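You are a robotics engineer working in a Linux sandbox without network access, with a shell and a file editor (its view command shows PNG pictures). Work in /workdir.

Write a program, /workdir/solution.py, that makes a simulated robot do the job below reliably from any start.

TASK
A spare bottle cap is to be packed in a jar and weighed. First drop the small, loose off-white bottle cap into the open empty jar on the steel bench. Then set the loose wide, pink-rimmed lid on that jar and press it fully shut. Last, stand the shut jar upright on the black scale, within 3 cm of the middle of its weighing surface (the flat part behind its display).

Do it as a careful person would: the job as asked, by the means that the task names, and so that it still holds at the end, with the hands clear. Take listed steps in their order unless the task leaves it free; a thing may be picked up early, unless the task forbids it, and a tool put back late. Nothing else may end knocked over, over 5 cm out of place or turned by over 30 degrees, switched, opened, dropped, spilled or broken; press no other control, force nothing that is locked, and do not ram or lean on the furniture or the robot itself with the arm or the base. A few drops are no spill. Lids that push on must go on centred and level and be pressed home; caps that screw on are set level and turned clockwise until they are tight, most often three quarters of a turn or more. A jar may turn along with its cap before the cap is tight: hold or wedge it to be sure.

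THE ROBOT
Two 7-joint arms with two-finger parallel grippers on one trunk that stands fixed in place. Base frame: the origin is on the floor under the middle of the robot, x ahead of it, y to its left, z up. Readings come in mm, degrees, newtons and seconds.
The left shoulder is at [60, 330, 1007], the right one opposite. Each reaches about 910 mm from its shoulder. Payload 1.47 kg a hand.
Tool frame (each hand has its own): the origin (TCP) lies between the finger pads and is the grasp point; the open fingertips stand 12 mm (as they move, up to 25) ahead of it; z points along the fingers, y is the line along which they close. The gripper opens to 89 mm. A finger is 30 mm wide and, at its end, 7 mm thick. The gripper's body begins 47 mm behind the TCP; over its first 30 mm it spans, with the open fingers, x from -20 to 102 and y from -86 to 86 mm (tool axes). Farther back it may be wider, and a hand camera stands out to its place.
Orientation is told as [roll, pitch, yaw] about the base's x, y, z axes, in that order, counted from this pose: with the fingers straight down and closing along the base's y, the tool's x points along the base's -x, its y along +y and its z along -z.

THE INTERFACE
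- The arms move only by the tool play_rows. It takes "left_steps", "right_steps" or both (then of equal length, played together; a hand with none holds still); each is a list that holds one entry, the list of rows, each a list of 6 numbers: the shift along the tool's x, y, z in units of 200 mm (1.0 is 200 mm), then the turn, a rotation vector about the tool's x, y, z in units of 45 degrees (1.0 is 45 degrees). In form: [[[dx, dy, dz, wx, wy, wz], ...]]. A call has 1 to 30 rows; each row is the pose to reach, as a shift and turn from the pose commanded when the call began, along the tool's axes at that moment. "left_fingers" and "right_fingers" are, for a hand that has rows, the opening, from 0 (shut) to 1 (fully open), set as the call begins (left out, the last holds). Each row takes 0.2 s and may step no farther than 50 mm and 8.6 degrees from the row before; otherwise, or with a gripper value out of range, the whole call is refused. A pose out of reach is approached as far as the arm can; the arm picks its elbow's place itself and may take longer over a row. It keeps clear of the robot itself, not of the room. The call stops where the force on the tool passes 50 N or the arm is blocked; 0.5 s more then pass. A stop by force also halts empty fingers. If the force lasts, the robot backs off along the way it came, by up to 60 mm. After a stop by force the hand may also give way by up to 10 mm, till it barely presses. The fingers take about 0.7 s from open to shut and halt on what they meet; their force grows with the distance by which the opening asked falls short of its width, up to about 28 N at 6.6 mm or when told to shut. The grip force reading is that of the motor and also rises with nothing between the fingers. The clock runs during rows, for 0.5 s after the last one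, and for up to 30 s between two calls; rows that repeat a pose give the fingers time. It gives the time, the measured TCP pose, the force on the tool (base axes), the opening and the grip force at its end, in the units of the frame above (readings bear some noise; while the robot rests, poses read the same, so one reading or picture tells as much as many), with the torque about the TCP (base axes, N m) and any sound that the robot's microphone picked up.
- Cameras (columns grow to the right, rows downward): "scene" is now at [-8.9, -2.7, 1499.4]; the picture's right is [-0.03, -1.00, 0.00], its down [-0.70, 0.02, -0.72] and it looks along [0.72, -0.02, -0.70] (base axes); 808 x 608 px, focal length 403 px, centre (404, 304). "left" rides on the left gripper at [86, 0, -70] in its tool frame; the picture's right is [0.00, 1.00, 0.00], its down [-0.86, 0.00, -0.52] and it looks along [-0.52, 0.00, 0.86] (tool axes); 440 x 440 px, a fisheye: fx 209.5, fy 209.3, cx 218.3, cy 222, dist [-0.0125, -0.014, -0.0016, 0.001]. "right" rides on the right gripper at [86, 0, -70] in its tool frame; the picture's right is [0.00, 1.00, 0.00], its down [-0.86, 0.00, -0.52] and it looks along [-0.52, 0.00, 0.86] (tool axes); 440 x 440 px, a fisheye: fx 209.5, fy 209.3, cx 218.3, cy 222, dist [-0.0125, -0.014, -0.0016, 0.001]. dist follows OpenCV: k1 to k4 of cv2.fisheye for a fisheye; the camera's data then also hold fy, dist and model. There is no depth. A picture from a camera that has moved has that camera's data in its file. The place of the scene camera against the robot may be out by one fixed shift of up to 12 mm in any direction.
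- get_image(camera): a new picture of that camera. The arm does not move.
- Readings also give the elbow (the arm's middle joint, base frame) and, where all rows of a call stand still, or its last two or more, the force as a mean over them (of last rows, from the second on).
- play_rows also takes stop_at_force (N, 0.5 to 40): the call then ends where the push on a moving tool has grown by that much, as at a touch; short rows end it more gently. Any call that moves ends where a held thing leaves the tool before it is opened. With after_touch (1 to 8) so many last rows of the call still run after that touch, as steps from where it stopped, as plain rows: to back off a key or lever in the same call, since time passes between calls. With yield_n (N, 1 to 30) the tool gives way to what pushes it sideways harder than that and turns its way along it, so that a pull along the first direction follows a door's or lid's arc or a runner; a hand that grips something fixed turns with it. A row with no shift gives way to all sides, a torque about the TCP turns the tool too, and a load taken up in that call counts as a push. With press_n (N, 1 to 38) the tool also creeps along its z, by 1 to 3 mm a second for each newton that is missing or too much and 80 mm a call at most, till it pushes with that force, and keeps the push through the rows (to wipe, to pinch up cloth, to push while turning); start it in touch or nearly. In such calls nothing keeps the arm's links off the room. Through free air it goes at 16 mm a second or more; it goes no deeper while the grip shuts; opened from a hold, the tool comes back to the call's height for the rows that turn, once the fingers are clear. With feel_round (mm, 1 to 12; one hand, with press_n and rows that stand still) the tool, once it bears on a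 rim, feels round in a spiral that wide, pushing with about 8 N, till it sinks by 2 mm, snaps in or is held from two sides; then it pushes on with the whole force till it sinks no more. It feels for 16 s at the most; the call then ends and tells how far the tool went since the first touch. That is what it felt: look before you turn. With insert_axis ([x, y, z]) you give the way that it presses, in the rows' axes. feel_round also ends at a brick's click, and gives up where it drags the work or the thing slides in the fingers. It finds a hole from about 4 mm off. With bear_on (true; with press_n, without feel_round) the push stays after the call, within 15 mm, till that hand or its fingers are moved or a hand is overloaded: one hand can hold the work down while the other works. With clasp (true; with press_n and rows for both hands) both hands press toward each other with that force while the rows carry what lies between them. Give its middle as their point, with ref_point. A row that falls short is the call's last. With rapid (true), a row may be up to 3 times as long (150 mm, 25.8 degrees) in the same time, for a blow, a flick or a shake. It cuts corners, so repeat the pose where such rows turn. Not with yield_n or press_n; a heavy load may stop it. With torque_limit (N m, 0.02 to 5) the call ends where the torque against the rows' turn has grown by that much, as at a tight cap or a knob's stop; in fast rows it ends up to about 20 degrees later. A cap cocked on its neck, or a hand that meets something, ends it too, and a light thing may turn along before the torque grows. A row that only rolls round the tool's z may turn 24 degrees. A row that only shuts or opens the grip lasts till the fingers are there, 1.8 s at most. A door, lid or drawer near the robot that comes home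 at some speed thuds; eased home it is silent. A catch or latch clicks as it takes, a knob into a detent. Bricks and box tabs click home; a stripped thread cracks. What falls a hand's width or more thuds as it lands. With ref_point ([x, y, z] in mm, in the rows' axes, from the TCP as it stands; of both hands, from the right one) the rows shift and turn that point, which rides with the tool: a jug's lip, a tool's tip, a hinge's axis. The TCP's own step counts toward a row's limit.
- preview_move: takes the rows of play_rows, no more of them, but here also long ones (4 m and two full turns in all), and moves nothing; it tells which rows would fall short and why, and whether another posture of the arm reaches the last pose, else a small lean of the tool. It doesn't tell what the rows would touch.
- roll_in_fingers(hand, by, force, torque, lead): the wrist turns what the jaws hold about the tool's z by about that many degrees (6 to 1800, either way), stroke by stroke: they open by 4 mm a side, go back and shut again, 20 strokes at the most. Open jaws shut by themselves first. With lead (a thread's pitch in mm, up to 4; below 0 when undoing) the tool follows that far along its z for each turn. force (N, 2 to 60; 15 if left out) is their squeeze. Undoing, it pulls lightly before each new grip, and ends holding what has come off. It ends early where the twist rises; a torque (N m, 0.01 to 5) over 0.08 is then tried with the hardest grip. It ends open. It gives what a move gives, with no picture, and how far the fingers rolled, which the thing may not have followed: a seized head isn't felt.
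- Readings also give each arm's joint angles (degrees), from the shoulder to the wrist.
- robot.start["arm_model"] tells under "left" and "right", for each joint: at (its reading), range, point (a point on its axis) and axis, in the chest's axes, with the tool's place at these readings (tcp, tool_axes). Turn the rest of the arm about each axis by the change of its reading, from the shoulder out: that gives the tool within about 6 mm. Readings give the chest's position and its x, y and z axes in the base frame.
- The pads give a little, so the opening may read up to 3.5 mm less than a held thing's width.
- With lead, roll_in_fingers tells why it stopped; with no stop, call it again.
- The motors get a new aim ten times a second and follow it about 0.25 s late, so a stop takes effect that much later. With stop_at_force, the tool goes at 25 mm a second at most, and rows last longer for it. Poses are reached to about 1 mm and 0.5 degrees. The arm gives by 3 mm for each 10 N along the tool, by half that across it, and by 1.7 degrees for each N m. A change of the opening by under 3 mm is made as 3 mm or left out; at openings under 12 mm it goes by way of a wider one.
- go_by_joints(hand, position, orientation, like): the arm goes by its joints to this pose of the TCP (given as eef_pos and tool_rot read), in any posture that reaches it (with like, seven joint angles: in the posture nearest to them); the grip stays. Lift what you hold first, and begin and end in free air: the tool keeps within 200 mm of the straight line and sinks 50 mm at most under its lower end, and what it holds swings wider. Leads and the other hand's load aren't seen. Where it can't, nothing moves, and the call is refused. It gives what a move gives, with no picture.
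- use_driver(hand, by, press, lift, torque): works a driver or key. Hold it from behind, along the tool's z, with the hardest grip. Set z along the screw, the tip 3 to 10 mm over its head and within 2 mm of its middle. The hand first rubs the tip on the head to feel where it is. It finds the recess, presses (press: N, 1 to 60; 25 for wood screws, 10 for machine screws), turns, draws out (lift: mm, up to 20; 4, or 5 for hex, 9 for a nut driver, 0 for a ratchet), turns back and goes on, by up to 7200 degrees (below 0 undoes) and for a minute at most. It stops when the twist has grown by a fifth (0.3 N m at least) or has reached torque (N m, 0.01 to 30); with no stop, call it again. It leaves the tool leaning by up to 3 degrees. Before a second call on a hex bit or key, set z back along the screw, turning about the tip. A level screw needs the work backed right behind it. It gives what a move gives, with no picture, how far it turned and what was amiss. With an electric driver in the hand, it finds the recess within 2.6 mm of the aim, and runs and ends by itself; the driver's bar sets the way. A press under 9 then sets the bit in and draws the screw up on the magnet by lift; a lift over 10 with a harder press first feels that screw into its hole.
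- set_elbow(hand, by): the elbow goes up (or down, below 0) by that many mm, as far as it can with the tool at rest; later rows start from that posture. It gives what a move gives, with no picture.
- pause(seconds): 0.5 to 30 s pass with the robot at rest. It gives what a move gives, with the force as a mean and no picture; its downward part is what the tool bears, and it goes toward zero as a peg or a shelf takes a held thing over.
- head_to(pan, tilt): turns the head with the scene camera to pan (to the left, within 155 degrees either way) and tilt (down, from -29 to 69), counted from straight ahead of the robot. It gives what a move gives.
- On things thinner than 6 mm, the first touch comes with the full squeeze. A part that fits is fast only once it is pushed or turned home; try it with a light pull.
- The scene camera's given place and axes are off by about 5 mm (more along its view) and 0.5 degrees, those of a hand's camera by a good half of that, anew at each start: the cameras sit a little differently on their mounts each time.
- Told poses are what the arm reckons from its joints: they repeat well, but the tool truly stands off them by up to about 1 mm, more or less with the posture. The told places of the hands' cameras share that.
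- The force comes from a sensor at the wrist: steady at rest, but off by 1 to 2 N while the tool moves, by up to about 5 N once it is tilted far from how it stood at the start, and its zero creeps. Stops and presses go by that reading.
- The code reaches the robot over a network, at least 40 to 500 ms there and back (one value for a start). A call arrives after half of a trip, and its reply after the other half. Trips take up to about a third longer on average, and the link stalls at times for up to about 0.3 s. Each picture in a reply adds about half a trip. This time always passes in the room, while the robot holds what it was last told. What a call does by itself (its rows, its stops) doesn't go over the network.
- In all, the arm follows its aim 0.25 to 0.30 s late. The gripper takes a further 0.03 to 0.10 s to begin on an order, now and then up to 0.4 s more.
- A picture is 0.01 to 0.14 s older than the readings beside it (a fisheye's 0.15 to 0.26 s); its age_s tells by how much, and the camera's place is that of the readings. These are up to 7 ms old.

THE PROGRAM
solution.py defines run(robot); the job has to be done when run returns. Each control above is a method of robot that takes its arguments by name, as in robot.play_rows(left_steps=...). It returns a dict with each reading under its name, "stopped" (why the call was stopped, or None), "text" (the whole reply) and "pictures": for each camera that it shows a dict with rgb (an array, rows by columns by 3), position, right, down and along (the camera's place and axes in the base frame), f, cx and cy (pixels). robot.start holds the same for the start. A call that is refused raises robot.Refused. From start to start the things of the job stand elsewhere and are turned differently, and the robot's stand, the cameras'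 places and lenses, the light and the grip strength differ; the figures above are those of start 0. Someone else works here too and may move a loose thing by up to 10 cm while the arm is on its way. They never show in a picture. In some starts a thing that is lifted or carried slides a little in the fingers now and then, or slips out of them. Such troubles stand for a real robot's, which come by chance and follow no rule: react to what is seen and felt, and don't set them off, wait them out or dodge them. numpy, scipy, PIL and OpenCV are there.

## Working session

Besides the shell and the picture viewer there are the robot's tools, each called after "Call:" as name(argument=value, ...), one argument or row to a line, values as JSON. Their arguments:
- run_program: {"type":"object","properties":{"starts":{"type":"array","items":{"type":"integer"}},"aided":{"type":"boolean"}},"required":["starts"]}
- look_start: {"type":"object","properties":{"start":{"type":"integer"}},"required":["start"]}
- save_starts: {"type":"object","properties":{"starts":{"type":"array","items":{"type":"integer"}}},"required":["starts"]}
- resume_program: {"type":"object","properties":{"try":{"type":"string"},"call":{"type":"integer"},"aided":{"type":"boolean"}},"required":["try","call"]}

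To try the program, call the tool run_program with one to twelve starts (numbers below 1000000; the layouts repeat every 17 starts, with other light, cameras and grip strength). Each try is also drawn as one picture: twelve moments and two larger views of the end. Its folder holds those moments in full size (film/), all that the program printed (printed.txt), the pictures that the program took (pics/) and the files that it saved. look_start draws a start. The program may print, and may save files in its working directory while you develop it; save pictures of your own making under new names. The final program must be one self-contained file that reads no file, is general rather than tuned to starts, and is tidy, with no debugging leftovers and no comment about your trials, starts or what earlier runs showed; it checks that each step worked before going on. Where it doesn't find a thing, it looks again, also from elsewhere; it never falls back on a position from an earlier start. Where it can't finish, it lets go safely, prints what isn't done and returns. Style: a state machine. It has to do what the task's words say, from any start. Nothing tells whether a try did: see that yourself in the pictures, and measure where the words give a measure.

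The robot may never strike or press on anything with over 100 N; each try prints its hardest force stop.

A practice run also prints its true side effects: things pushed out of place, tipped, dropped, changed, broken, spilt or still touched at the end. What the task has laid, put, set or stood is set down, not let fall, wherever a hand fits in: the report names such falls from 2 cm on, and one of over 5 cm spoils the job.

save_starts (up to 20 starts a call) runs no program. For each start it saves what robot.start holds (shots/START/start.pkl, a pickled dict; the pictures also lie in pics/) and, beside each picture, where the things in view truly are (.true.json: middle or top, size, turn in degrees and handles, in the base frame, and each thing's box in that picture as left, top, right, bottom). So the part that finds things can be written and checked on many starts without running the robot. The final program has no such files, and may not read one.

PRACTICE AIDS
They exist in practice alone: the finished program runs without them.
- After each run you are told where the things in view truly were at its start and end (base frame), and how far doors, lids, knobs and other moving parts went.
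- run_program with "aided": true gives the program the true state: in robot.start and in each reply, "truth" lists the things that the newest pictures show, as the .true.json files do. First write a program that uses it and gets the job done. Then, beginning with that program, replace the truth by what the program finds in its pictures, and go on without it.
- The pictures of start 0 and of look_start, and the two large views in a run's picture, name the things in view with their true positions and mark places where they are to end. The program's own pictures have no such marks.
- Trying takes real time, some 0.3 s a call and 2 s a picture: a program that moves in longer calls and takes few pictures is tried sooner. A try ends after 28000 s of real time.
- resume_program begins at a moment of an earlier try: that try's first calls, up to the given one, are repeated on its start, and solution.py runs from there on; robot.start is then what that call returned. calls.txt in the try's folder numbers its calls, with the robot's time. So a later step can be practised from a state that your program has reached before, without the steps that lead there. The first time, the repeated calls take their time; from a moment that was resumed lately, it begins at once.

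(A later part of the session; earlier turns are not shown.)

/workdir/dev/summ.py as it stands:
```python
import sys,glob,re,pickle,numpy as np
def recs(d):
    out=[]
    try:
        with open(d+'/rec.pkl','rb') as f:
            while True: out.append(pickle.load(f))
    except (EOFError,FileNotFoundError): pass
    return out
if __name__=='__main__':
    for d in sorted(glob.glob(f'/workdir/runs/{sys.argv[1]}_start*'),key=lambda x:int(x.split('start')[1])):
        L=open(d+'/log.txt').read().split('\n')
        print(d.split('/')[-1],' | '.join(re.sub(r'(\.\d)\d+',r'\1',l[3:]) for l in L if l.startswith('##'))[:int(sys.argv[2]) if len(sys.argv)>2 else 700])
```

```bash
        arm.move(at(above, max(arm.aim[2], above[2] + 4.0)))
        arm.set_gap(0.0)

        def push(force):
            arm.move(above)
            arm.lower(above[2] - 16.0 - force, force, step=1.0 if force < 5.0 else 1.5)
            return arm.tips() - bench.height

        before, snapped = push(3.0), False
        for force in (14.0, 24.0, 34.0):
            push(force)
            snapped = snapped or "snap" in arm.heard
            if snapped and force > 20.0:
                break
        after = push(3.0)
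        arm.rise(30.0)
        self.shut = after < SHUT_FOOT + LID_HEIGHT + (1.5 if snapped or before - after > 0.7 else 0.4)
        return State.FETCH_JAR if self.shut else State.FETCH_LID

    def fetch_jar(self):
        bench = self.bench
        stops = [(bench.things["lid"].xy, 95.0), (bench.pan(), 80.0)]
        if self.best_arm(stops)[1] > MOST_LEAN["jar"]:
            return State.MOVE_JAR
        bench.note("jar", bench.things["lid"].xy)
        lean = self.take_arm(stops)
        self.look_from(bench.things["scale"].xy, (-100.0, 0.0), bench.height + 160.0, 20.0)
        self.take_jar("shut jar", "lid", lean)
        return State.SET_JAR

    def set_jar(self):
        """Carry the jar to the weighing surface, making sure of the scale's place on the way."""
        bench = self.bench
        height = bench.height + SCALE_HEIGHT
        for _ in range(4):
            pan = bench.pan()
            axes = self.placing_axes(at(pan, height), ("scale",))
            self.carry(at(pan - 25.0 * heading(bench.things["scale"].yaw), height + 12.0), axes)
            if "scale" not in self.look()[1]:
                self.carry(at(pan - 50.0 * heading(bench.things["scale"].yaw), height + 25.0), axes)
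                if "scale" not in self.look()[1]:
                    raise Trouble("the scale was not found near its last place")
            if distance(pan, bench.pan()) < 12.0:
                break
        else:
            raise Trouble("the scale does not stay in one place")
        foot = at((pan + bench.pan()) / 2, height + 12.0)
        self.carry(foot, self.placing_axes(foot - 12.0 * UP, ("scale",)))
        if not self.set_down(height):
            raise Trouble("the jar did not meet the scale where it should")
        return State.CHECK_JAR

    def check_jar(self):
        """See that the shut jar stands upright in the middle of the weighing surface."""
        bench = self.bench
        self.look_from(bench.pan(), (-60.0, 0.0), bench.height + 150.0, 20.0)
        self.find("lid")
        if not bench.covered():
            self.shut = False
        elif not bench.label or bench.label[0].tilt() > 5.0 or self.off_pan() > 15.0:
            return State.FETCH_JAR
        return State.SURVEY

    def let_go(self):
        """Put back what the hand holds, and lift it clear."""
        arm, bench = self.arm, self.bench
        if arm is None:
            return
        if arm.load and arm.gap > 2 * SIZES[arm.load.name][0] - 12.0:
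            origin = arm.load.origin
            try:
                self.look()
                self.carry(origin + 10.0 * UP, self.placing_axes(origin, ("jar", "scale")))
                self.set_down(origin[2])
            except (Trouble, self.robot.Refused):
                if arm.load and arm.gap > 2 * SIZES[arm.load.name][0] - 12.0:
                    self.set_down(bench.support(arm.foot()))
        if arm.load:
            self.note_load()
            arm.load = None
        if 3.0 < arm.gap < OPEN_GAP - 3.0:
            arm.set_gap(arm.gap + 16.0)
        arm.rise(max(bench.height + 110.0 - arm.place[2], 5.0))
        arm.set_gap(OPEN_GAP)

    def recover(self):
        self.let_go()
        if self.arm:
            self.look()
        return State.SURVEY


def run(robot):
    Job(robot).run()
E
python3 - <<'E'
s=open('/workdir/dev/p1_head.py').read()
s=s.replace("from scipy import ndimage, optimize","from scipy import ndimage, optimize, special")
s=s.replace('''UP = np.array([0.0, 0.0, 1.0])
''','''UP = np.array([0.0, 0.0, 1.0])

# Taking things.
LEANS = range(0, 31, 3)                     # leaning the fingers outward lengthens the reach
MOST_LEAN = {"cap": 30, "jar": 27, "lid": 18}
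SWINGS = (18.0, 40.0, 62.0, 85.0, 108.0, 130.0, 152.0)      # turns within the wrist's range
CAP_GRIP, JAR_GRIP = 10.0, 28.0             # the fingertips' height above a thing's underside
EASY_PLACE = np.array([600.0, -20.0])       # both arms reach it with the fingers upright
''',1)
open('/workdir/dev/p1_head.py','w').write(s)
E
cat > dev/build.sh <<'E'
#!/bin/bash
# build.sh final | rec
cd /workdir
cat dev/p1_head.py dev/p2_vision.py dev/p3_motion.py dev/p4_job.py > dev/final.py
if [ "$1" = final ]; then cp dev/final.py solution.py; else cat dev/final.py dev/rec.py $2 > solution.py; fi
python3 -m py_compile solution.py && wc -l solution.py
E
chmod +x dev/build.sh
cat > dev/rec.py <<'E'
# ---- practice wrapper: logging
import pickle as _pk, sys as _sys, builtins as _bi, traceback as _tb
TRUTH={}; _LOG=open('log.txt','w')
def print(*a):
    _LOG.write('## '+' '.join(str(x) for x in a)+'\n'); _LOG.flush()
def _note(*a):
    _LOG.write('   '+' '.join(str(x) for x in a)+'\n'); _LOG.flush()
np.set_printoptions(suppress=True,precision=1,linewidth=200)
class _Spy:
    def __init__(s,r): s._r=r; s.start=r.start; s.Refused=r.Refused; s.n=0; s.last=r.start; s._t(r.start)
    def _t(s,rep):
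        for t in rep.get('truth') or []:
            if t['name']=='lid' and t['size'][0]<60: continue
            TRUTH[t['name']]=t
    def __getattr__(s,name):
        f=getattr(s._r,name)
        def call(**kw):
            stack=[]; fr=_sys._getframe(1)
            while fr and fr.f_code.co_name!='run':
                stack.append(fr.f_code.co_name); fr=fr.f_back
            tag='/'.join([x for x in stack[::-1] if x not in ('play','follow','view')][:5])
            s.n+=1
            try: rep=f(**kw)
            except s.Refused as e:
                _LOG.write(f"{s.n} {tag} REFUSED {e}\n"); raise
            s._t(rep)
            if name=='get_image':
                c=kw['camera']; tr={t['name'] if t['name']!='lid' or t['size'][0]>60 else 'mlid':t for t in rep.get('truth') or []}
                rd={k:v for k,v in s.last.items() if k.startswith(c+'_') or k=='clock'}
                arm=[a for a in _JOB.arms if a.hand==c]
                _pk.dump(dict(n=s.n,tag=tag,cam=c,pic=rep['pictures'][c],truth=tr,alltruth=dict(TRUTH),read=rd,mount=arm[0].mount if arm else None),open('rec.pkl','ab'))
                _LOG.write(f"{s.n} {tag} PIC {c} "+' '.join(f"{k[-3:]}{tr[k]['centre']}t{tr[k].get('tilt')}" for k in ('aloe gel cap','lid','used cream jar','kitchen scale') if k in tr).replace('.0','')+'\n')
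            else:
                s.last=rep
                h='left' if 'left_steps' in kw or kw.get('hand')=='left' else 'right'
                _LOG.write(f"{s.n} {tag} t{rep['clock']} {h[0]} {rep[h+'_eef_pos']} {rep[h+'_tool_rot']} F{rep[h+'_force']} g{rep[h+'_finger_gap']} {'STOP '+rep['stopped'][27:120] if rep['stopped'] else ''} {rep.get('heard') or ''}\n")
            _LOG.flush()
            return rep
        return call
def _wrap(cls,name,show):
    f=getattr(cls,name) if cls else globals()[name]
    def g(*a,**k):
        r=f(*a,**k); show(r,*a); return r
    setattr(cls,name,g) if cls else globals().__setitem__(name,g)
_SC=[]
_wrap(None,'find_round',lambda r,v,n,*a:_SC.append(f"{n[0]}{r[0]:.2f}"))
def _obs(r,b,v,names,*a):
    _note('saw',' '.join(f"{n}{b.things[n].xy}"+(f"h{b.things[n].foot-b.height:.1f}"+(f"t{b.label[0].tilt():.1f}" if b.label else '~') if n=='lid' else '') for n in sorted(r)),'missed',sorted(set(names)-r),' '.join(_SC)); _SC.clear()
_wrap(Bench,'observe',_obs)
_wrap(Arm,'watch_load',lambda r,a,v:_note('load',a.load.foot,'lean',round(float(a.load.lean),1),'foot',a.foot(),'tilt',None if r is None else round(r.tilt(),1)))
_wrap(None,'fit_mount',lambda r,st:_note('mount',r[0],round(r[1],2),[len(x[1]) for x in st]))
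_wrap(Job,'tap',lambda r,j,xy,yaw:print('tap',None if r is None else r-at(j.bench.things['jar'].xy,j.bench.height)))
def run(robot):
    global _JOB
    spy=_Spy(robot); _JOB=Job(spy)
    try: _JOB.run()
    except Exception: print('CRASH',_tb.format_exc()[-900:])
    print('t',spy.last['clock'],'calls',spy.n)
E
dev/build.sh rec && python3 -m pyflakes dev/final.py 2>&1 | head; python3 - <<'E'
exec(open('/workdir/dev/final.py').read())
A=tool_axes(30,12); up=A.T@UP; print(np.degrees(np.arctan2(-up[0],-up[2])), np.degrees(np.arctan2(-A[0,1],A[1,1])), A[:,0],A[:,2])
E
```

```text
1399 solution.py
python3.13: No module named pyflakes
12.0 29.999999999999996 [-0.84710067 -0.4890738  -0.20791169] [ 0.18005681  0.10395585 -0.9781476 ]
```

Call:
run_program(
  starts=[0,7,23],
  aided=true,
)

```text
start 0: the program ran to its end; ended at 687 s after 447 calls; force stops 0; side effects: none; picture: runs/011_start0/film.png
truly, at the start (base frame, mm): aloe gel cap middle [570.0, -252.0, 889.0], turned 180.0 degrees; used cream jar middle [547.0, -4.0, 905.0], turned -95.0 degrees; kitchen scale pan top [666.0, 148.0, 898.0], turned -90.0 degrees; lid middle [638.0, -362.0, 1081.0], turned -85.0 degrees; aloe gel flip lid middle [570.0, -252.0, 902.0], turned to -0.0 degrees (shut 0.0, open 150.0); mouthwash bottle middle [638.0, -362.0, 986.0], turned -85.0 degrees; lid middle [580.0, -152.0, 885.0], turned 180.0 degrees; kitchen scale tare button middle [562.0, 93.0, 899.0], slid to -0.0 (shut 0.0, open 2.0); shampoo bottle flip lid middle [770.0, -272.0, 1080.0], turned to -0.0 degrees (shut 0.0, open 150.0); kitchen scale middle [648.0, 148.0, 889.0], turned -90.0 degrees; shampoo bottle middle [770.0, -272.0, 977.0], turned 180.0 degrees
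truly, at the end (base frame, mm): aloe gel cap middle [567.0, 7.0, 893.0], turned -83.0 degrees; used cream jar middle [563.0, 10.0, 905.0], turned -95.0 degrees; kitchen scale pan top [675.0, 161.0, 898.0], turned -99.0 degrees; lid middle [638.0, -362.0, 1081.0], turned -85.0 degrees; mouthwash bottle middle [638.0, -362.0, 986.0], turned -85.0 degrees; stacking box middle [678.0, 518.0, 970.0], turned -90.0 degrees
truly, parts that move: aloe gel flip lid turns from 0 (shut) to 150 (open) degrees: -0 at the start, -0 to -0 on the way, -0 at the end; kitchen scale tare button slides from 0 (shut) to 2 (open) mm: -0 at the start, -0 to -0 on the way, -0 at the end; shampoo bottle flip lid turns from 0 (shut) to 150 (open) degrees: -0 at the start, -0 to -0 on the way, -0 at the end; right bench drawer slides from 0 (shut) to 360 (open) mm: 0 at the start, 0 to 0 on the way, 0 at the end; middle bench drawer slides from 0 (shut) to 360 (open) mm: 0 at the start, 0 to 0 on the way, 0 at the end

start 7: the program ran to its end; ended at 915 s after 559 calls; force stops 0; side effects: none; picture: runs/011_start7/film.png
truly, at the start (base frame, mm): aloe gel cap middle [663.0, -160.0, 889.0], turned 180.0 degrees; used cream jar middle [676.0, 37.0, 905.0], turned -80.0 degrees; kitchen scale pan top [759.0, 240.0, 898.0], turned -90.0 degrees; aloe gel flip lid middle [663.0, -160.0, 902.0], turned to -0.0 degrees (shut 0.0, open 150.0); lid middle [731.0, -270.0, 1081.0], turned -85.0 degrees; lid middle [673.0, -60.0, 885.0], turned 180.0 degrees; mouthwash bottle middle [731.0, -270.0, 986.0], turned -85.0 degrees; kitchen scale tare button middle [655.0, 185.0, 899.0], slid to -0.0 (shut 0.0, open 2.0)
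truly, at the end (base frame, mm): used cream jar middle [680.0, 36.0, 905.0], turned -80.0 degrees; kitchen scale pan top [759.0, 240.0, 898.0], turned -90.0 degrees; lid middle [731.0, -270.0, 1081.0], turned -85.0 degrees
truly, parts that move: aloe gel flip lid turns from 0 (shut) to 150 (open) degrees: -0 at the start, -0 to -0 on the way, -0 at the end; kitchen scale tare button slides from 0 (shut) to 2 (open) mm: -0 at the start, -0 to -0 on the way, -0 at the end; shampoo bottle flip lid turns from 0 (shut) to 150 (open) degrees: -0 at the start, -0 to -0 on the way, -0 at the end; right bench drawer slides from 0 (shut) to 360 (open) mm: 0 at the start, 0 to 0 on the way, 0 at the end; middle bench drawer slides from 0 (shut) to 360 (open) mm: 0 at the start, 0 to 0 on the way, 0 at the end

start 23: the program ran to its end; ended at 971 s after 596 calls; force stops 0; side effects: none; picture: runs/011_start23/film.png
truly, at the start (base frame, mm): aloe gel cap middle [620.0, -243.0, 889.0], turned 180.0 degrees; used cream jar middle [591.0, -49.0, 905.0], turned 127.0 degrees; kitchen scale pan top [716.0, 157.0, 898.0], turned -90.0 degrees; kitchen scale tare button middle [612.0, 102.0, 899.0], slid to -0.0 (shut 0.0, open 2.0); lid middle [688.0, -353.0, 1081.0], turned -85.0 degrees; aloe gel flip lid middle [620.0, -243.0, 902.0], turned to -0.0 degrees (shut 0.0, open 150.0)
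truly, at the end (base frame, mm): aloe gel cap middle [606.0, -31.0, 893.0], turned -96.0 degrees; used cream jar middle [608.0, -41.0, 905.0], turned 126.0 degrees; kitchen scale pan top [716.0, 157.0, 898.0], turned -90.0 degrees; lid middle [688.0, -353.0, 1081.0], turned -85.0 degrees; mouthwash bottle middle [688.0, -353.0, 986.0], turned -85.0 degrees
truly, parts that move: kitchen scale tare button slides from 0 (shut) to 2 (open) mm: -0 at the start, -0 to -0 on the way, -0 at the end; aloe gel flip lid turns from 0 (shut) to 150 (open) degrees: -0 at the start, -0 to -0 on the way, -0 at the end; shampoo bottle flip lid turns from 0 (shut) to 150 (open) degrees: -0 at the start, -0 to -0 on the way, -0 at the end; right bench drawer slides from 0 (shut) to 360 (open) mm: 0 at the start, 0 to 0 on the way, 0 at the end; middle bench drawer slides from 0 (shut) to 360 (open) mm: 0 at the start, 0 to 0 on the way, 0 at the end
```

```bash
cd /workdir && python3 dev/summ.py 011 1000; grep -v "play\|^[0-9]* .* t[0-9.]* [rl] " runs/011_start0/log.txt | cut -c1-200 | head -60
```

```text
011_start0 FETCH_CAP: the cap does not stay in one place | tap [ 0.7 -0.3 44.1] | SEAT_LID: the jar was not found near its last place | SEAT_LID: the jar was not found near its last place | SEAT_LID: the jar was not found near its last place | SEAT_LID: the jar was not found near its last place | SEAT_LID: the jar was not found near its last place | SEAT_LID: the jar was not found near its last place | Not done: pressing the lid shut; standing the jar on the scale | t 686.9 calls 447
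011_start7 CHECK_CAP: the jar does not stay in one place | CHECK_CAP: the jar does not stay in one place | CHECK_CAP: the jar does not stay in one place | tap [ 0.5 -0.4 45.1] | SEAT_LID: the jar was not found near its last place | SEAT_LID: the jar was not found near its last place | SEAT_LID: the jar was not found near its last place | SEAT_LID: the jar was not found near its last place | SEAT_LID: the jar was not found near its last place | SEAT_LID: the jar was not found near its last place | Not done: pressing the lid shut; standing the jar on the scale | t 915.0 calls 559
011_start23 FETCH_CAP: the cap does not stay in one place | FETCH_CAP: the cap does not stay in one place | FETCH_CAP: the cap does not stay in one place | FETCH_CAP: the cap does not stay in one place | FETCH_CAP: the cap does not stay in one place | FETCH_CAP: the cap does not stay in one place | tap [ 0.6 -0.9 48.6] | tap [ 0.1  0.4 44.1] | SEAT_LID: the jar was not found near its last place | SEAT_LID: the jar was not found near its last place | SEAT_LID: the jar was not found near its last place | SEAT_LID: the jar was not found near its last place | SEAT_LID: the jar was not found near its last place | SEAT_LID: the jar was not found near its last place | Not done: pressing the lid shut; standing the jar on the scale | t 970.8 calls 596
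5 survey/overviews PIC scene cap[570, -252, 889]t0 jar[547, -4, 905]t0
   saw cap[ 580.  -251.5] jar[554.5  -3. ] lid[ 589. -149.]h0.0~ scale[655. 151.] missed [] l0.86 j0.55 c0.95
8 fetch_cap/take_arm/calibrate/look_from/look PIC right cap[570, -252, 889]t0 lid[580, -152, 885]t0 jar[547, -4, 905]t0 ale[648, 148, 889]t0
   saw jar[544.8  -0.8] lid[ 577.2 -150. ]h0.7t0.1 missed ['cap'] l0.87 l0.09 j0.49 c0.44
9 fetch_cap/take_arm/calibrate/find/look PIC right cap[570, -252, 889]t0 lid[580, -152, 885]t0 jar[547, -4, 905]t0 ale[648, 148, 889]t0
   saw jar[544.6  -1. ] lid[ 577.1 -150. ]h0.6t0.5 missed ['cap'] l0.87 l0.09 j0.53 c0.44
11 fetch_cap/take_arm/calibrate/look_from/look PIC right cap[570, -252, 889]t0 lid[580, -152, 885]t0 jar[547, -4, 905]t0 ale[648, 148, 889]t0
   saw cap[ 566.5 -252. ] lid[ 577.  -150.2]h0.8t0.3 missed ['jar'] l0.89 l0.10 j0.11 c0.93
13 fetch_cap/take_arm/calibrate/look_from/look PIC right cap[570, -252, 889]t0 lid[580, -152, 885]t0 jar[547, -4, 905]t0 ale[648, 148, 889]t0
   saw lid[ 577.6 -150.5]h0.5t0.1 missed ['cap', 'jar'] l0.88 l0.10 j0.38 c0.50
15 fetch_cap/take_arm/calibrate/look_from/look PIC right cap[570, -252, 889]t0 lid[580, -152, 885]t0 jar[547, -4, 905]t0 ale[648, 148, 889]t0
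   saw lid[ 579.6 -149.4]h0.3t0.1 missed ['cap', 'jar'] l0.86 l0.16 j0.20 c0.55
17 fetch_cap/take_arm/calibrate/look_from/look PIC right cap[570, -252, 889]t0 lid[580, -152, 885]t0 jar[547, -4, 905]t0 ale[648, 148, 889]t0
   saw lid[ 578.7 -149.8]h-0.0t0.5 missed ['cap', 'jar'] l0.86 l0.16 j0.25 c0.55
   mount [-0.4  0.7  1.9 -0.2 -0.3  0.1] 0.19 [5]
19 fetch_cap/take_arm/calibrate/look_from/look PIC right cap[570, -252, 889]t0 lid[580, -152, 885]t0 jar[547, -4, 905]t0 ale[648, 148, 889]t0
   saw jar[546.7  -3.8] lid[ 579.4 -151.3]h-0.6t0.3 missed ['cap'] l0.86 l0.09 j0.45 c0.65
21 fetch_cap/hover_over/find/look PIC right cap[570, -252, 889]t0 lid[580, -152, 885]t0 jar[547, -4, 905]t0 ale[648, 148, 889]t0
   saw cap[ 568.5 -252.5] lid[ 579.9 -152.2]h-1.1t0.9 missed ['jar'] l0.89 l0.09 j0.13 c0.79
23 fetch_cap/hover_over/find/look PIC right cap[570, -252, 889]t0 lid[580, -152, 885]t0 jar[547, -4, 905]t0 ale[648, 148, 889]t0
   saw lid[ 580.3 -152.3]h-1.6t0.3 missed ['cap', 'jar'] l0.91 l0.13 j0.10 c0.52
25 fetch_cap/hover_over/find/look_from/look PIC right cap[570, -252, 889]t0 lid[580, -152, 885]t0 jar[547, -4, 905]t0 ale[648, 148, 889]t0
   saw cap[ 569. -252.] jar[546.9  -3.3] lid[ 580.8 -151.3]h-1.6~ missed [] l0.81 l0.10 j0.44 c0.97
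27 fetch_cap/hover_over/find/look PIC right cap[570, -252, 889]t0 lid[580, -152, 885]t0 jar[547, -4, 905]t0 ale[648, 148, 889]t0
   saw cap[ 569.5 -253.5] lid[ 580.1 -152.2]h-0.7t0.5 missed ['jar'] l0.89 l0.09 j0.12 c0.78
29 fetch_cap/hover_over/find/look PIC right cap[570, -252, 889]t0 lid[580, -152, 885]t0 jar[547, -4, 905]t0 ale[648, 148, 889]t0
   saw lid[ 580.  -151.9]h-2.0t0.5 missed ['cap', 'jar'] l0.90 l0.14 j0.11 c0.53
31 fetch_cap/hover_over/find/look_from/look PIC right cap[570, -252, 889]t0 lid[580, -152, 885]t0 jar[547, -4, 905]t0 ale[648, 148, 889]t0
   saw cap[ 569. -252.] jar[547.6  -3.4] lid[ 581.5 -151.4]h-2.0~ missed [] l0.81 l0.09 j0.44 c0.97
33 fetch_cap/hover_over/find/look PIC right cap[570, -252, 889]t0 lid[580, -152, 885]t0 jar[547, -4, 905]t0 ale[648, 148, 889]t0
   saw cap[ 569. -253.] lid[ 579.9 -152.3]h-1.1t0.7 missed ['jar'] l0.89 l0.09 j0.11 c0.78
35 fetch_cap/hover_over/find/look PIC right cap[570, -252, 889]t0 lid[580, -152, 885]t0 jar[547, -4, 905]t0 ale[648, 148, 889]t0
   saw lid[ 580.2 -152.2]h-1.3t0.4 missed ['cap', 'jar'] l0.91 l0.14 j0.09 c0.53
37 fetch_cap/hover_over/find/look_from/look PIC right cap[570, -252, 889]t0 lid[580, -152, 885]t0 jar[547, -4, 905]t0 ale[648, 148, 889]t0
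   saw cap[ 568.5 -252. ] jar[546.9  -2.9] lid[ 578.9 -152.4]h0.8t0.3 missed [] l0.80 l0.09 j0.43 c0.97
39 fetch_cap/hover_over/find/look PIC right cap[570, -252, 889]t0 lid[580, -152, 885]t0 jar[547, -4, 905]t0 ale[648, 148, 889]t0
   saw cap[ 570.  -252.5] lid[ 580.1 -152.3]h-1.1t0.8 missed ['jar'] l0.88 l0.09 j0.12 c0.80
## FETCH_CAP: the cap does not stay in one place
43 recover/look PIC right cap[570, -252, 889]t0 lid[580, -152, 885]t0 jar[547, -4, 905]t0 ale[648, 148, 889]t0
   saw cap[ 569.5 -253. ] lid[ 580.2 -152.4]h-1.3t0.6 missed ['jar'] l0.89 l0.09 j0.12 c0.89
48 survey/overviews PIC scene cap[570, -252, 889]t0 jar[547, -4, 905]t0
   saw cap[ 570.5 -252.5] jar[544.9  -3.9] lid[ 580.7 -150.4]h-1.3~ scale[645.4 149.2] missed [] l0.86 j0.55 c0.95
51 fetch_cap/hover_over/find/look PIC right cap[570, -252, 889]t0 lid[580, -152, 885]t0 jar[547, -4, 905]t0 ale[648, 148, 889]t0
   saw cap[ 568.5 -253. ] lid[ 579.9 -152.2]h-1.0t0.6 missed ['jar'] l0.89 l0.09 j0.11 c0.80
53 fetch_cap/hover_over/find/look PIC right cap[570, -252, 889]t0 lid[580, -152, 885]t0 jar[547, -4, 905]t0 ale[648, 148, 889]t0
   saw lid[ 580.3 -152. ]h-1.5t0.2 missed ['cap', 'jar'] l0.91 l0.16 j0.10 c0.53
55 fetch_cap/hover_over/find/look_from/look PIC right cap[570, -252, 889]t0 lid[580, -152, 885]t0 jar[547, -4, 905]t0 ale[648, 148, 889]t0
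   saw cap[ 569. -252.] jar[547.1  -2. ] lid[ 580.8 -151.5]h-1.5~ missed [] l0.80 l0.10 j0.43 c0.95
57 fetch_cap/hover_over/find/look PIC right cap[570, -252, 889]t0 lid[580, -152, 885]t0 jar[547, -4, 905]t0 ale[648, 148, 889]t0
   saw cap[ 569. -253.] lid[ 580.2 -152.5]h-1.5t0.4 missed ['jar'] l0.89 l0.10 j0.11 c0.81
59 fetch_cap/hover_over/find/look PIC right cap[570, -252, 889]t0 lid[580, -152, 885]t0 jar[547, -4, 905]t0 ale[648, 148, 889]t0
   saw lid[ 580.2 -152.1]h-1.6t0.3 missed ['cap', 'jar'] l0.91 l0.14 j0.09 c0.63
61 fetch_cap/hover_over/find/look_from/look PIC right cap[570, -252, 889]t0 lid[580, -152, 885]t0 jar[547, -4, 905]t0 ale[648, 148, 889]t0
   saw cap[ 569.5 -252. ] jar[547.4  -2.6] lid[ 580.7 -151.6]h-1.6~ missed [] l0.81 l0.10 j0.43 c0.93
63 fetch_cap/hover_over/find/look PIC right cap[570, -252, 889]t0 lid[580, -152, 885]t0 jar[547, -4, 905]t0 ale[648, 148, 889]t0
   saw cap[ 569.5 -253. ] lid[ 579.8 -152.4]h-1.2t0.5 missed ['jar'] l0.89 l0.09 j0.10 c0.77
65 fetch_cap/hover_over/find/look PIC right cap[570, -252, 889]t0 lid[580, -152, 885]t0 jar[547, -4, 905]t0 ale[648, 148, 889]t0
   saw cap[ 569.  -251.5] lid[ 580.1 -152.2]h-1.8t0.1 missed ['jar'] l0.91 l0.15 j0.09 c0.69
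70 fetch_cap/lift/look PIC right cap[570, -252, 899]t0 lid[580, -152, 885]t0 jar[547, -4, 905]t0 ale[648, 148, 889]t0
   saw lid[ 580.3 -151.8]h-1.5t0.2 missed ['jar'] l0.91 l0.14 j0.10
```

```bash
cd /workdir; ls; ls dev runs; wc -l dev/p*.py; cat dev/p1_head.py
```

```text
__pycache__
dev
pics
runs
shots
solution.py
start0
dev:
base.py
build.sh
collect.py
final.py
mont.py
p1_head.py
p2_vision.py
p3_motion.py
p4_job.py
rec.py
show.py
show2.py
summ.py
vt.py
wrap_aided.py

runs:
002_start0
003_start0
004_start0
005_start0
005_start1
005_start2
005_start4
005_start5
006_start1
007_start1
007_start2
008_start0
009_start0
009_start7
010_start18
010_start19
010_start20
010_start21
010_start22
010_start23
010_start25
010_start7
011_start0
011_start23
011_start7
  163 dev/p1_head.py
  339 dev/p2_vision.py
  239 dev/p3_motion.py
  600 dev/p4_job.py
 1341 total
"""Pack a bottle cap into a jar, press the lid on and stand the jar on the scale.

Lengths are in mm, angles in degrees, forces in N; places are in the base frame.
"""
from collections import Counter
from dataclasses import dataclass
from enum import Enum, auto

import cv2
import numpy as np
from scipy import ndimage, optimize, special
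from scipy.spatial.transform import Rotation

# Sizes of the workplace and of the things on it.
BENCH_HEIGHT = 880.0                        # nominal; the fingers feel the true height
WORK_MIDDLE, WORK_RADIUS = (640.0, -40.0), 480.0
WORK_DEPTH = (430.0, 880.0)
CAP_RADIUS, CAP_TOP_RADIUS, CAP_HEIGHT = 15.5, 14.2, 25.0
JAR_RADIUS, RIM_RADIUS, JAR_HEIGHT = 32.0, 31.1, 49.0
LID_RADIUS, LID_HEIGHT = 36.0, 9.5
LABEL_RADIUS, LABEL_HEIGHT = 22.5, 7.4      # the white disc on the lid
SEATED_FOOT, SHUT_FOOT = 44.5, 43.4         # the lid's underside above the jar's
SCALE_HALF, SCALE_HEIGHT = (110.0, 85.0), 18.0
PAN_OFFSET = 18.0                           # from the scale's middle, away from its display
SIZES = {"cap": (CAP_RADIUS, CAP_HEIGHT), "jar": (JAR_RADIUS, JAR_HEIGHT),
         "lid": (LID_RADIUS, LID_HEIGHT), "shut jar": (LID_RADIUS, SHUT_FOOT + LID_HEIGHT)}

# Finding things.
MOVED_BY = 135.0                            # how far from its last place a thing is sought
LEAST_LIKENESS = {"cap": 0.68, "jar": 0.3, "lid": 0.45}
FINE_GRAIN = 1.3                            # mm a pixel, up to which circles are measured

# The robot.
OPEN_GAP = 88.8
SHOULDERS = {"left": np.array([60.0, 330.0, 1007.0]),
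             "right": np.array([60.0, -330.0, 1007.0])}
ARM_SPAN = 632.0                            # shoulder to wrist, with the elbow still bent
HAND_BOXES = [((-38, 38), (-55, 55), (-150, -47)), ((60, 102), (-22, 22), (-130, -47)),
              ((-70, -38), (-22, 22), (-150, -95)), ((-55, 55), (-55, 55), (-260, -150))]
FINGERS_DOWN = np.diag([-1.0, 1.0, -1.0])
UP = np.array([0.0, 0.0, 1.0])

# Taking things.
LEANS = range(0, 31, 3)                     # leaning the fingers outward lengthens the reach
MOST_LEAN = {"cap": 30, "jar": 27, "lid": 18}
SWINGS = (18.0, 40.0, 62.0, 85.0, 108.0, 130.0, 152.0)      # turns within the wrist's range
CAP_GRIP, JAR_GRIP = 10.0, 28.0             # the fingertips' height above a thing's underside
EASY_PLACE = np.array([600.0, -20.0])       # both arms reach it with the fingers upright


class Trouble(Exception):
    """A step did not work as planned."""


# ---------------------------------------------------------------- geometry

def at(xy, z):
    return np.array([xy[0], xy[1], z], float)


def distance(a, b):
    """Distance of two places, seen from above."""
    return float(np.hypot(a[0] - b[0], a[1] - b[1]))


def heading(angle):
    angle = np.radians(angle)
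    return np.stack([np.cos(angle), np.sin(angle)], -1)


def around(count):
    """Evenly spread directions in the plane."""
    return heading(np.arange(count) * 360.0 / count)


def grid(middle, radius, spacing):
    """Evenly spaced places within a circle."""
    ticks = np.arange(-(radius // spacing), radius // spacing + 1) * spacing
    shifts = np.stack(np.meshgrid(ticks, ticks), -1).reshape(-1, 2)
    return np.asarray(middle)[:2] + shifts[np.linalg.norm(shifts, axis=1) <= radius]


def turn(vector):
    return Rotation.from_rotvec(vector, degrees=True).as_matrix()


def turn_between(a, b):
    """The rotation vector, in the axes a, that takes them to the axes b."""
    return Rotation.from_matrix(a.T @ b).as_rotvec(degrees=True)


def tool_axes(yaw, lean=0.0):
    """The hand turned by yaw, its fingers leaning away from its camera."""
    return turn([0, 0, yaw]) @ turn([0, -lean, 0]) @ FINGERS_DOWN


def tip_length(gap):
    """How far the fingertips stand ahead of the TCP; they swing on links."""
    return np.sqrt(55.0 ** 2 - (35.5 - (OPEN_GAP - gap) / 2) ** 2) - 30.0


def tip_depth(axes, gap):
    """How far the lowest corner of the fingertips lies under the TCP."""
    return -axes[2, 2] * tip_length(gap) + 15.0 * abs(axes[2, 0])


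def grip_place(xy, tips, axes, gap, pinch=3.0):
    """The TCP with the tips at height `tips` and the pads, `pinch` up, over xy."""
    pads = axes[:2, 2] * (tip_length(gap) - pinch)
    return at(np.asarray(xy)[:2] - pads, tips + tip_depth(axes, gap))


def finger_boxes(gap):
    """The fingers as boxes (x, y and z ranges) in the tool's frame."""
    tip, inner = tip_length(gap), gap / 2
    parts = ((7, (tip - 10, tip)), (15, (tip - 55, tip - 10)), (42, (-90, -42)))
    return [((-15, 15), (side * inner, side * (inner + width)), z)
            for side in (-1, 1) for width, z in parts]


def box_points(box, spacing):
    ticks = [np.linspace(a, b, int(abs(b - a) // spacing) + 2) for a, b in box]
    return np.stack(np.meshgrid(*ticks), -1).reshape(-1, 3)


@dataclass
class Prism:
    """An upright body: a rectangle, or a point, widened by `radius`."""
    xy: np.ndarray
    radius: float
    foot: float
    top: float
    half: tuple = (0.0, 0.0)
    yaw: float = 0.0

    def sides(self):
        return heading([self.yaw, self.yaw + 90])

    def gap_to(self, points):
        local = (points[..., :2] - self.xy) @ self.sides().T
        return np.linalg.norm(np.maximum(np.abs(local) - self.half, 0), axis=-1) - self.radius

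    def corners(self):
        ways = heading(np.arange(10.0, 360.0, 20.0))
        ring = self.xy + (np.sign(ways) * self.half + ways * self.radius) @ self.sides()
        return np.array([at(xy, z) for xy in ring for z in (self.foot, self.top)])


@dataclass
class Disc:
    """A circle in space; the z of its axes stands on its plane."""
    middle: np.ndarray
    radius: float
    axes: np.ndarray

    def tilt(self):
        return float(np.degrees(np.arccos(np.clip(self.axes[2, 2], -1, 1))))


def level_disc(middle, radius):
    return Disc(middle, radius, np.eye(3))
```

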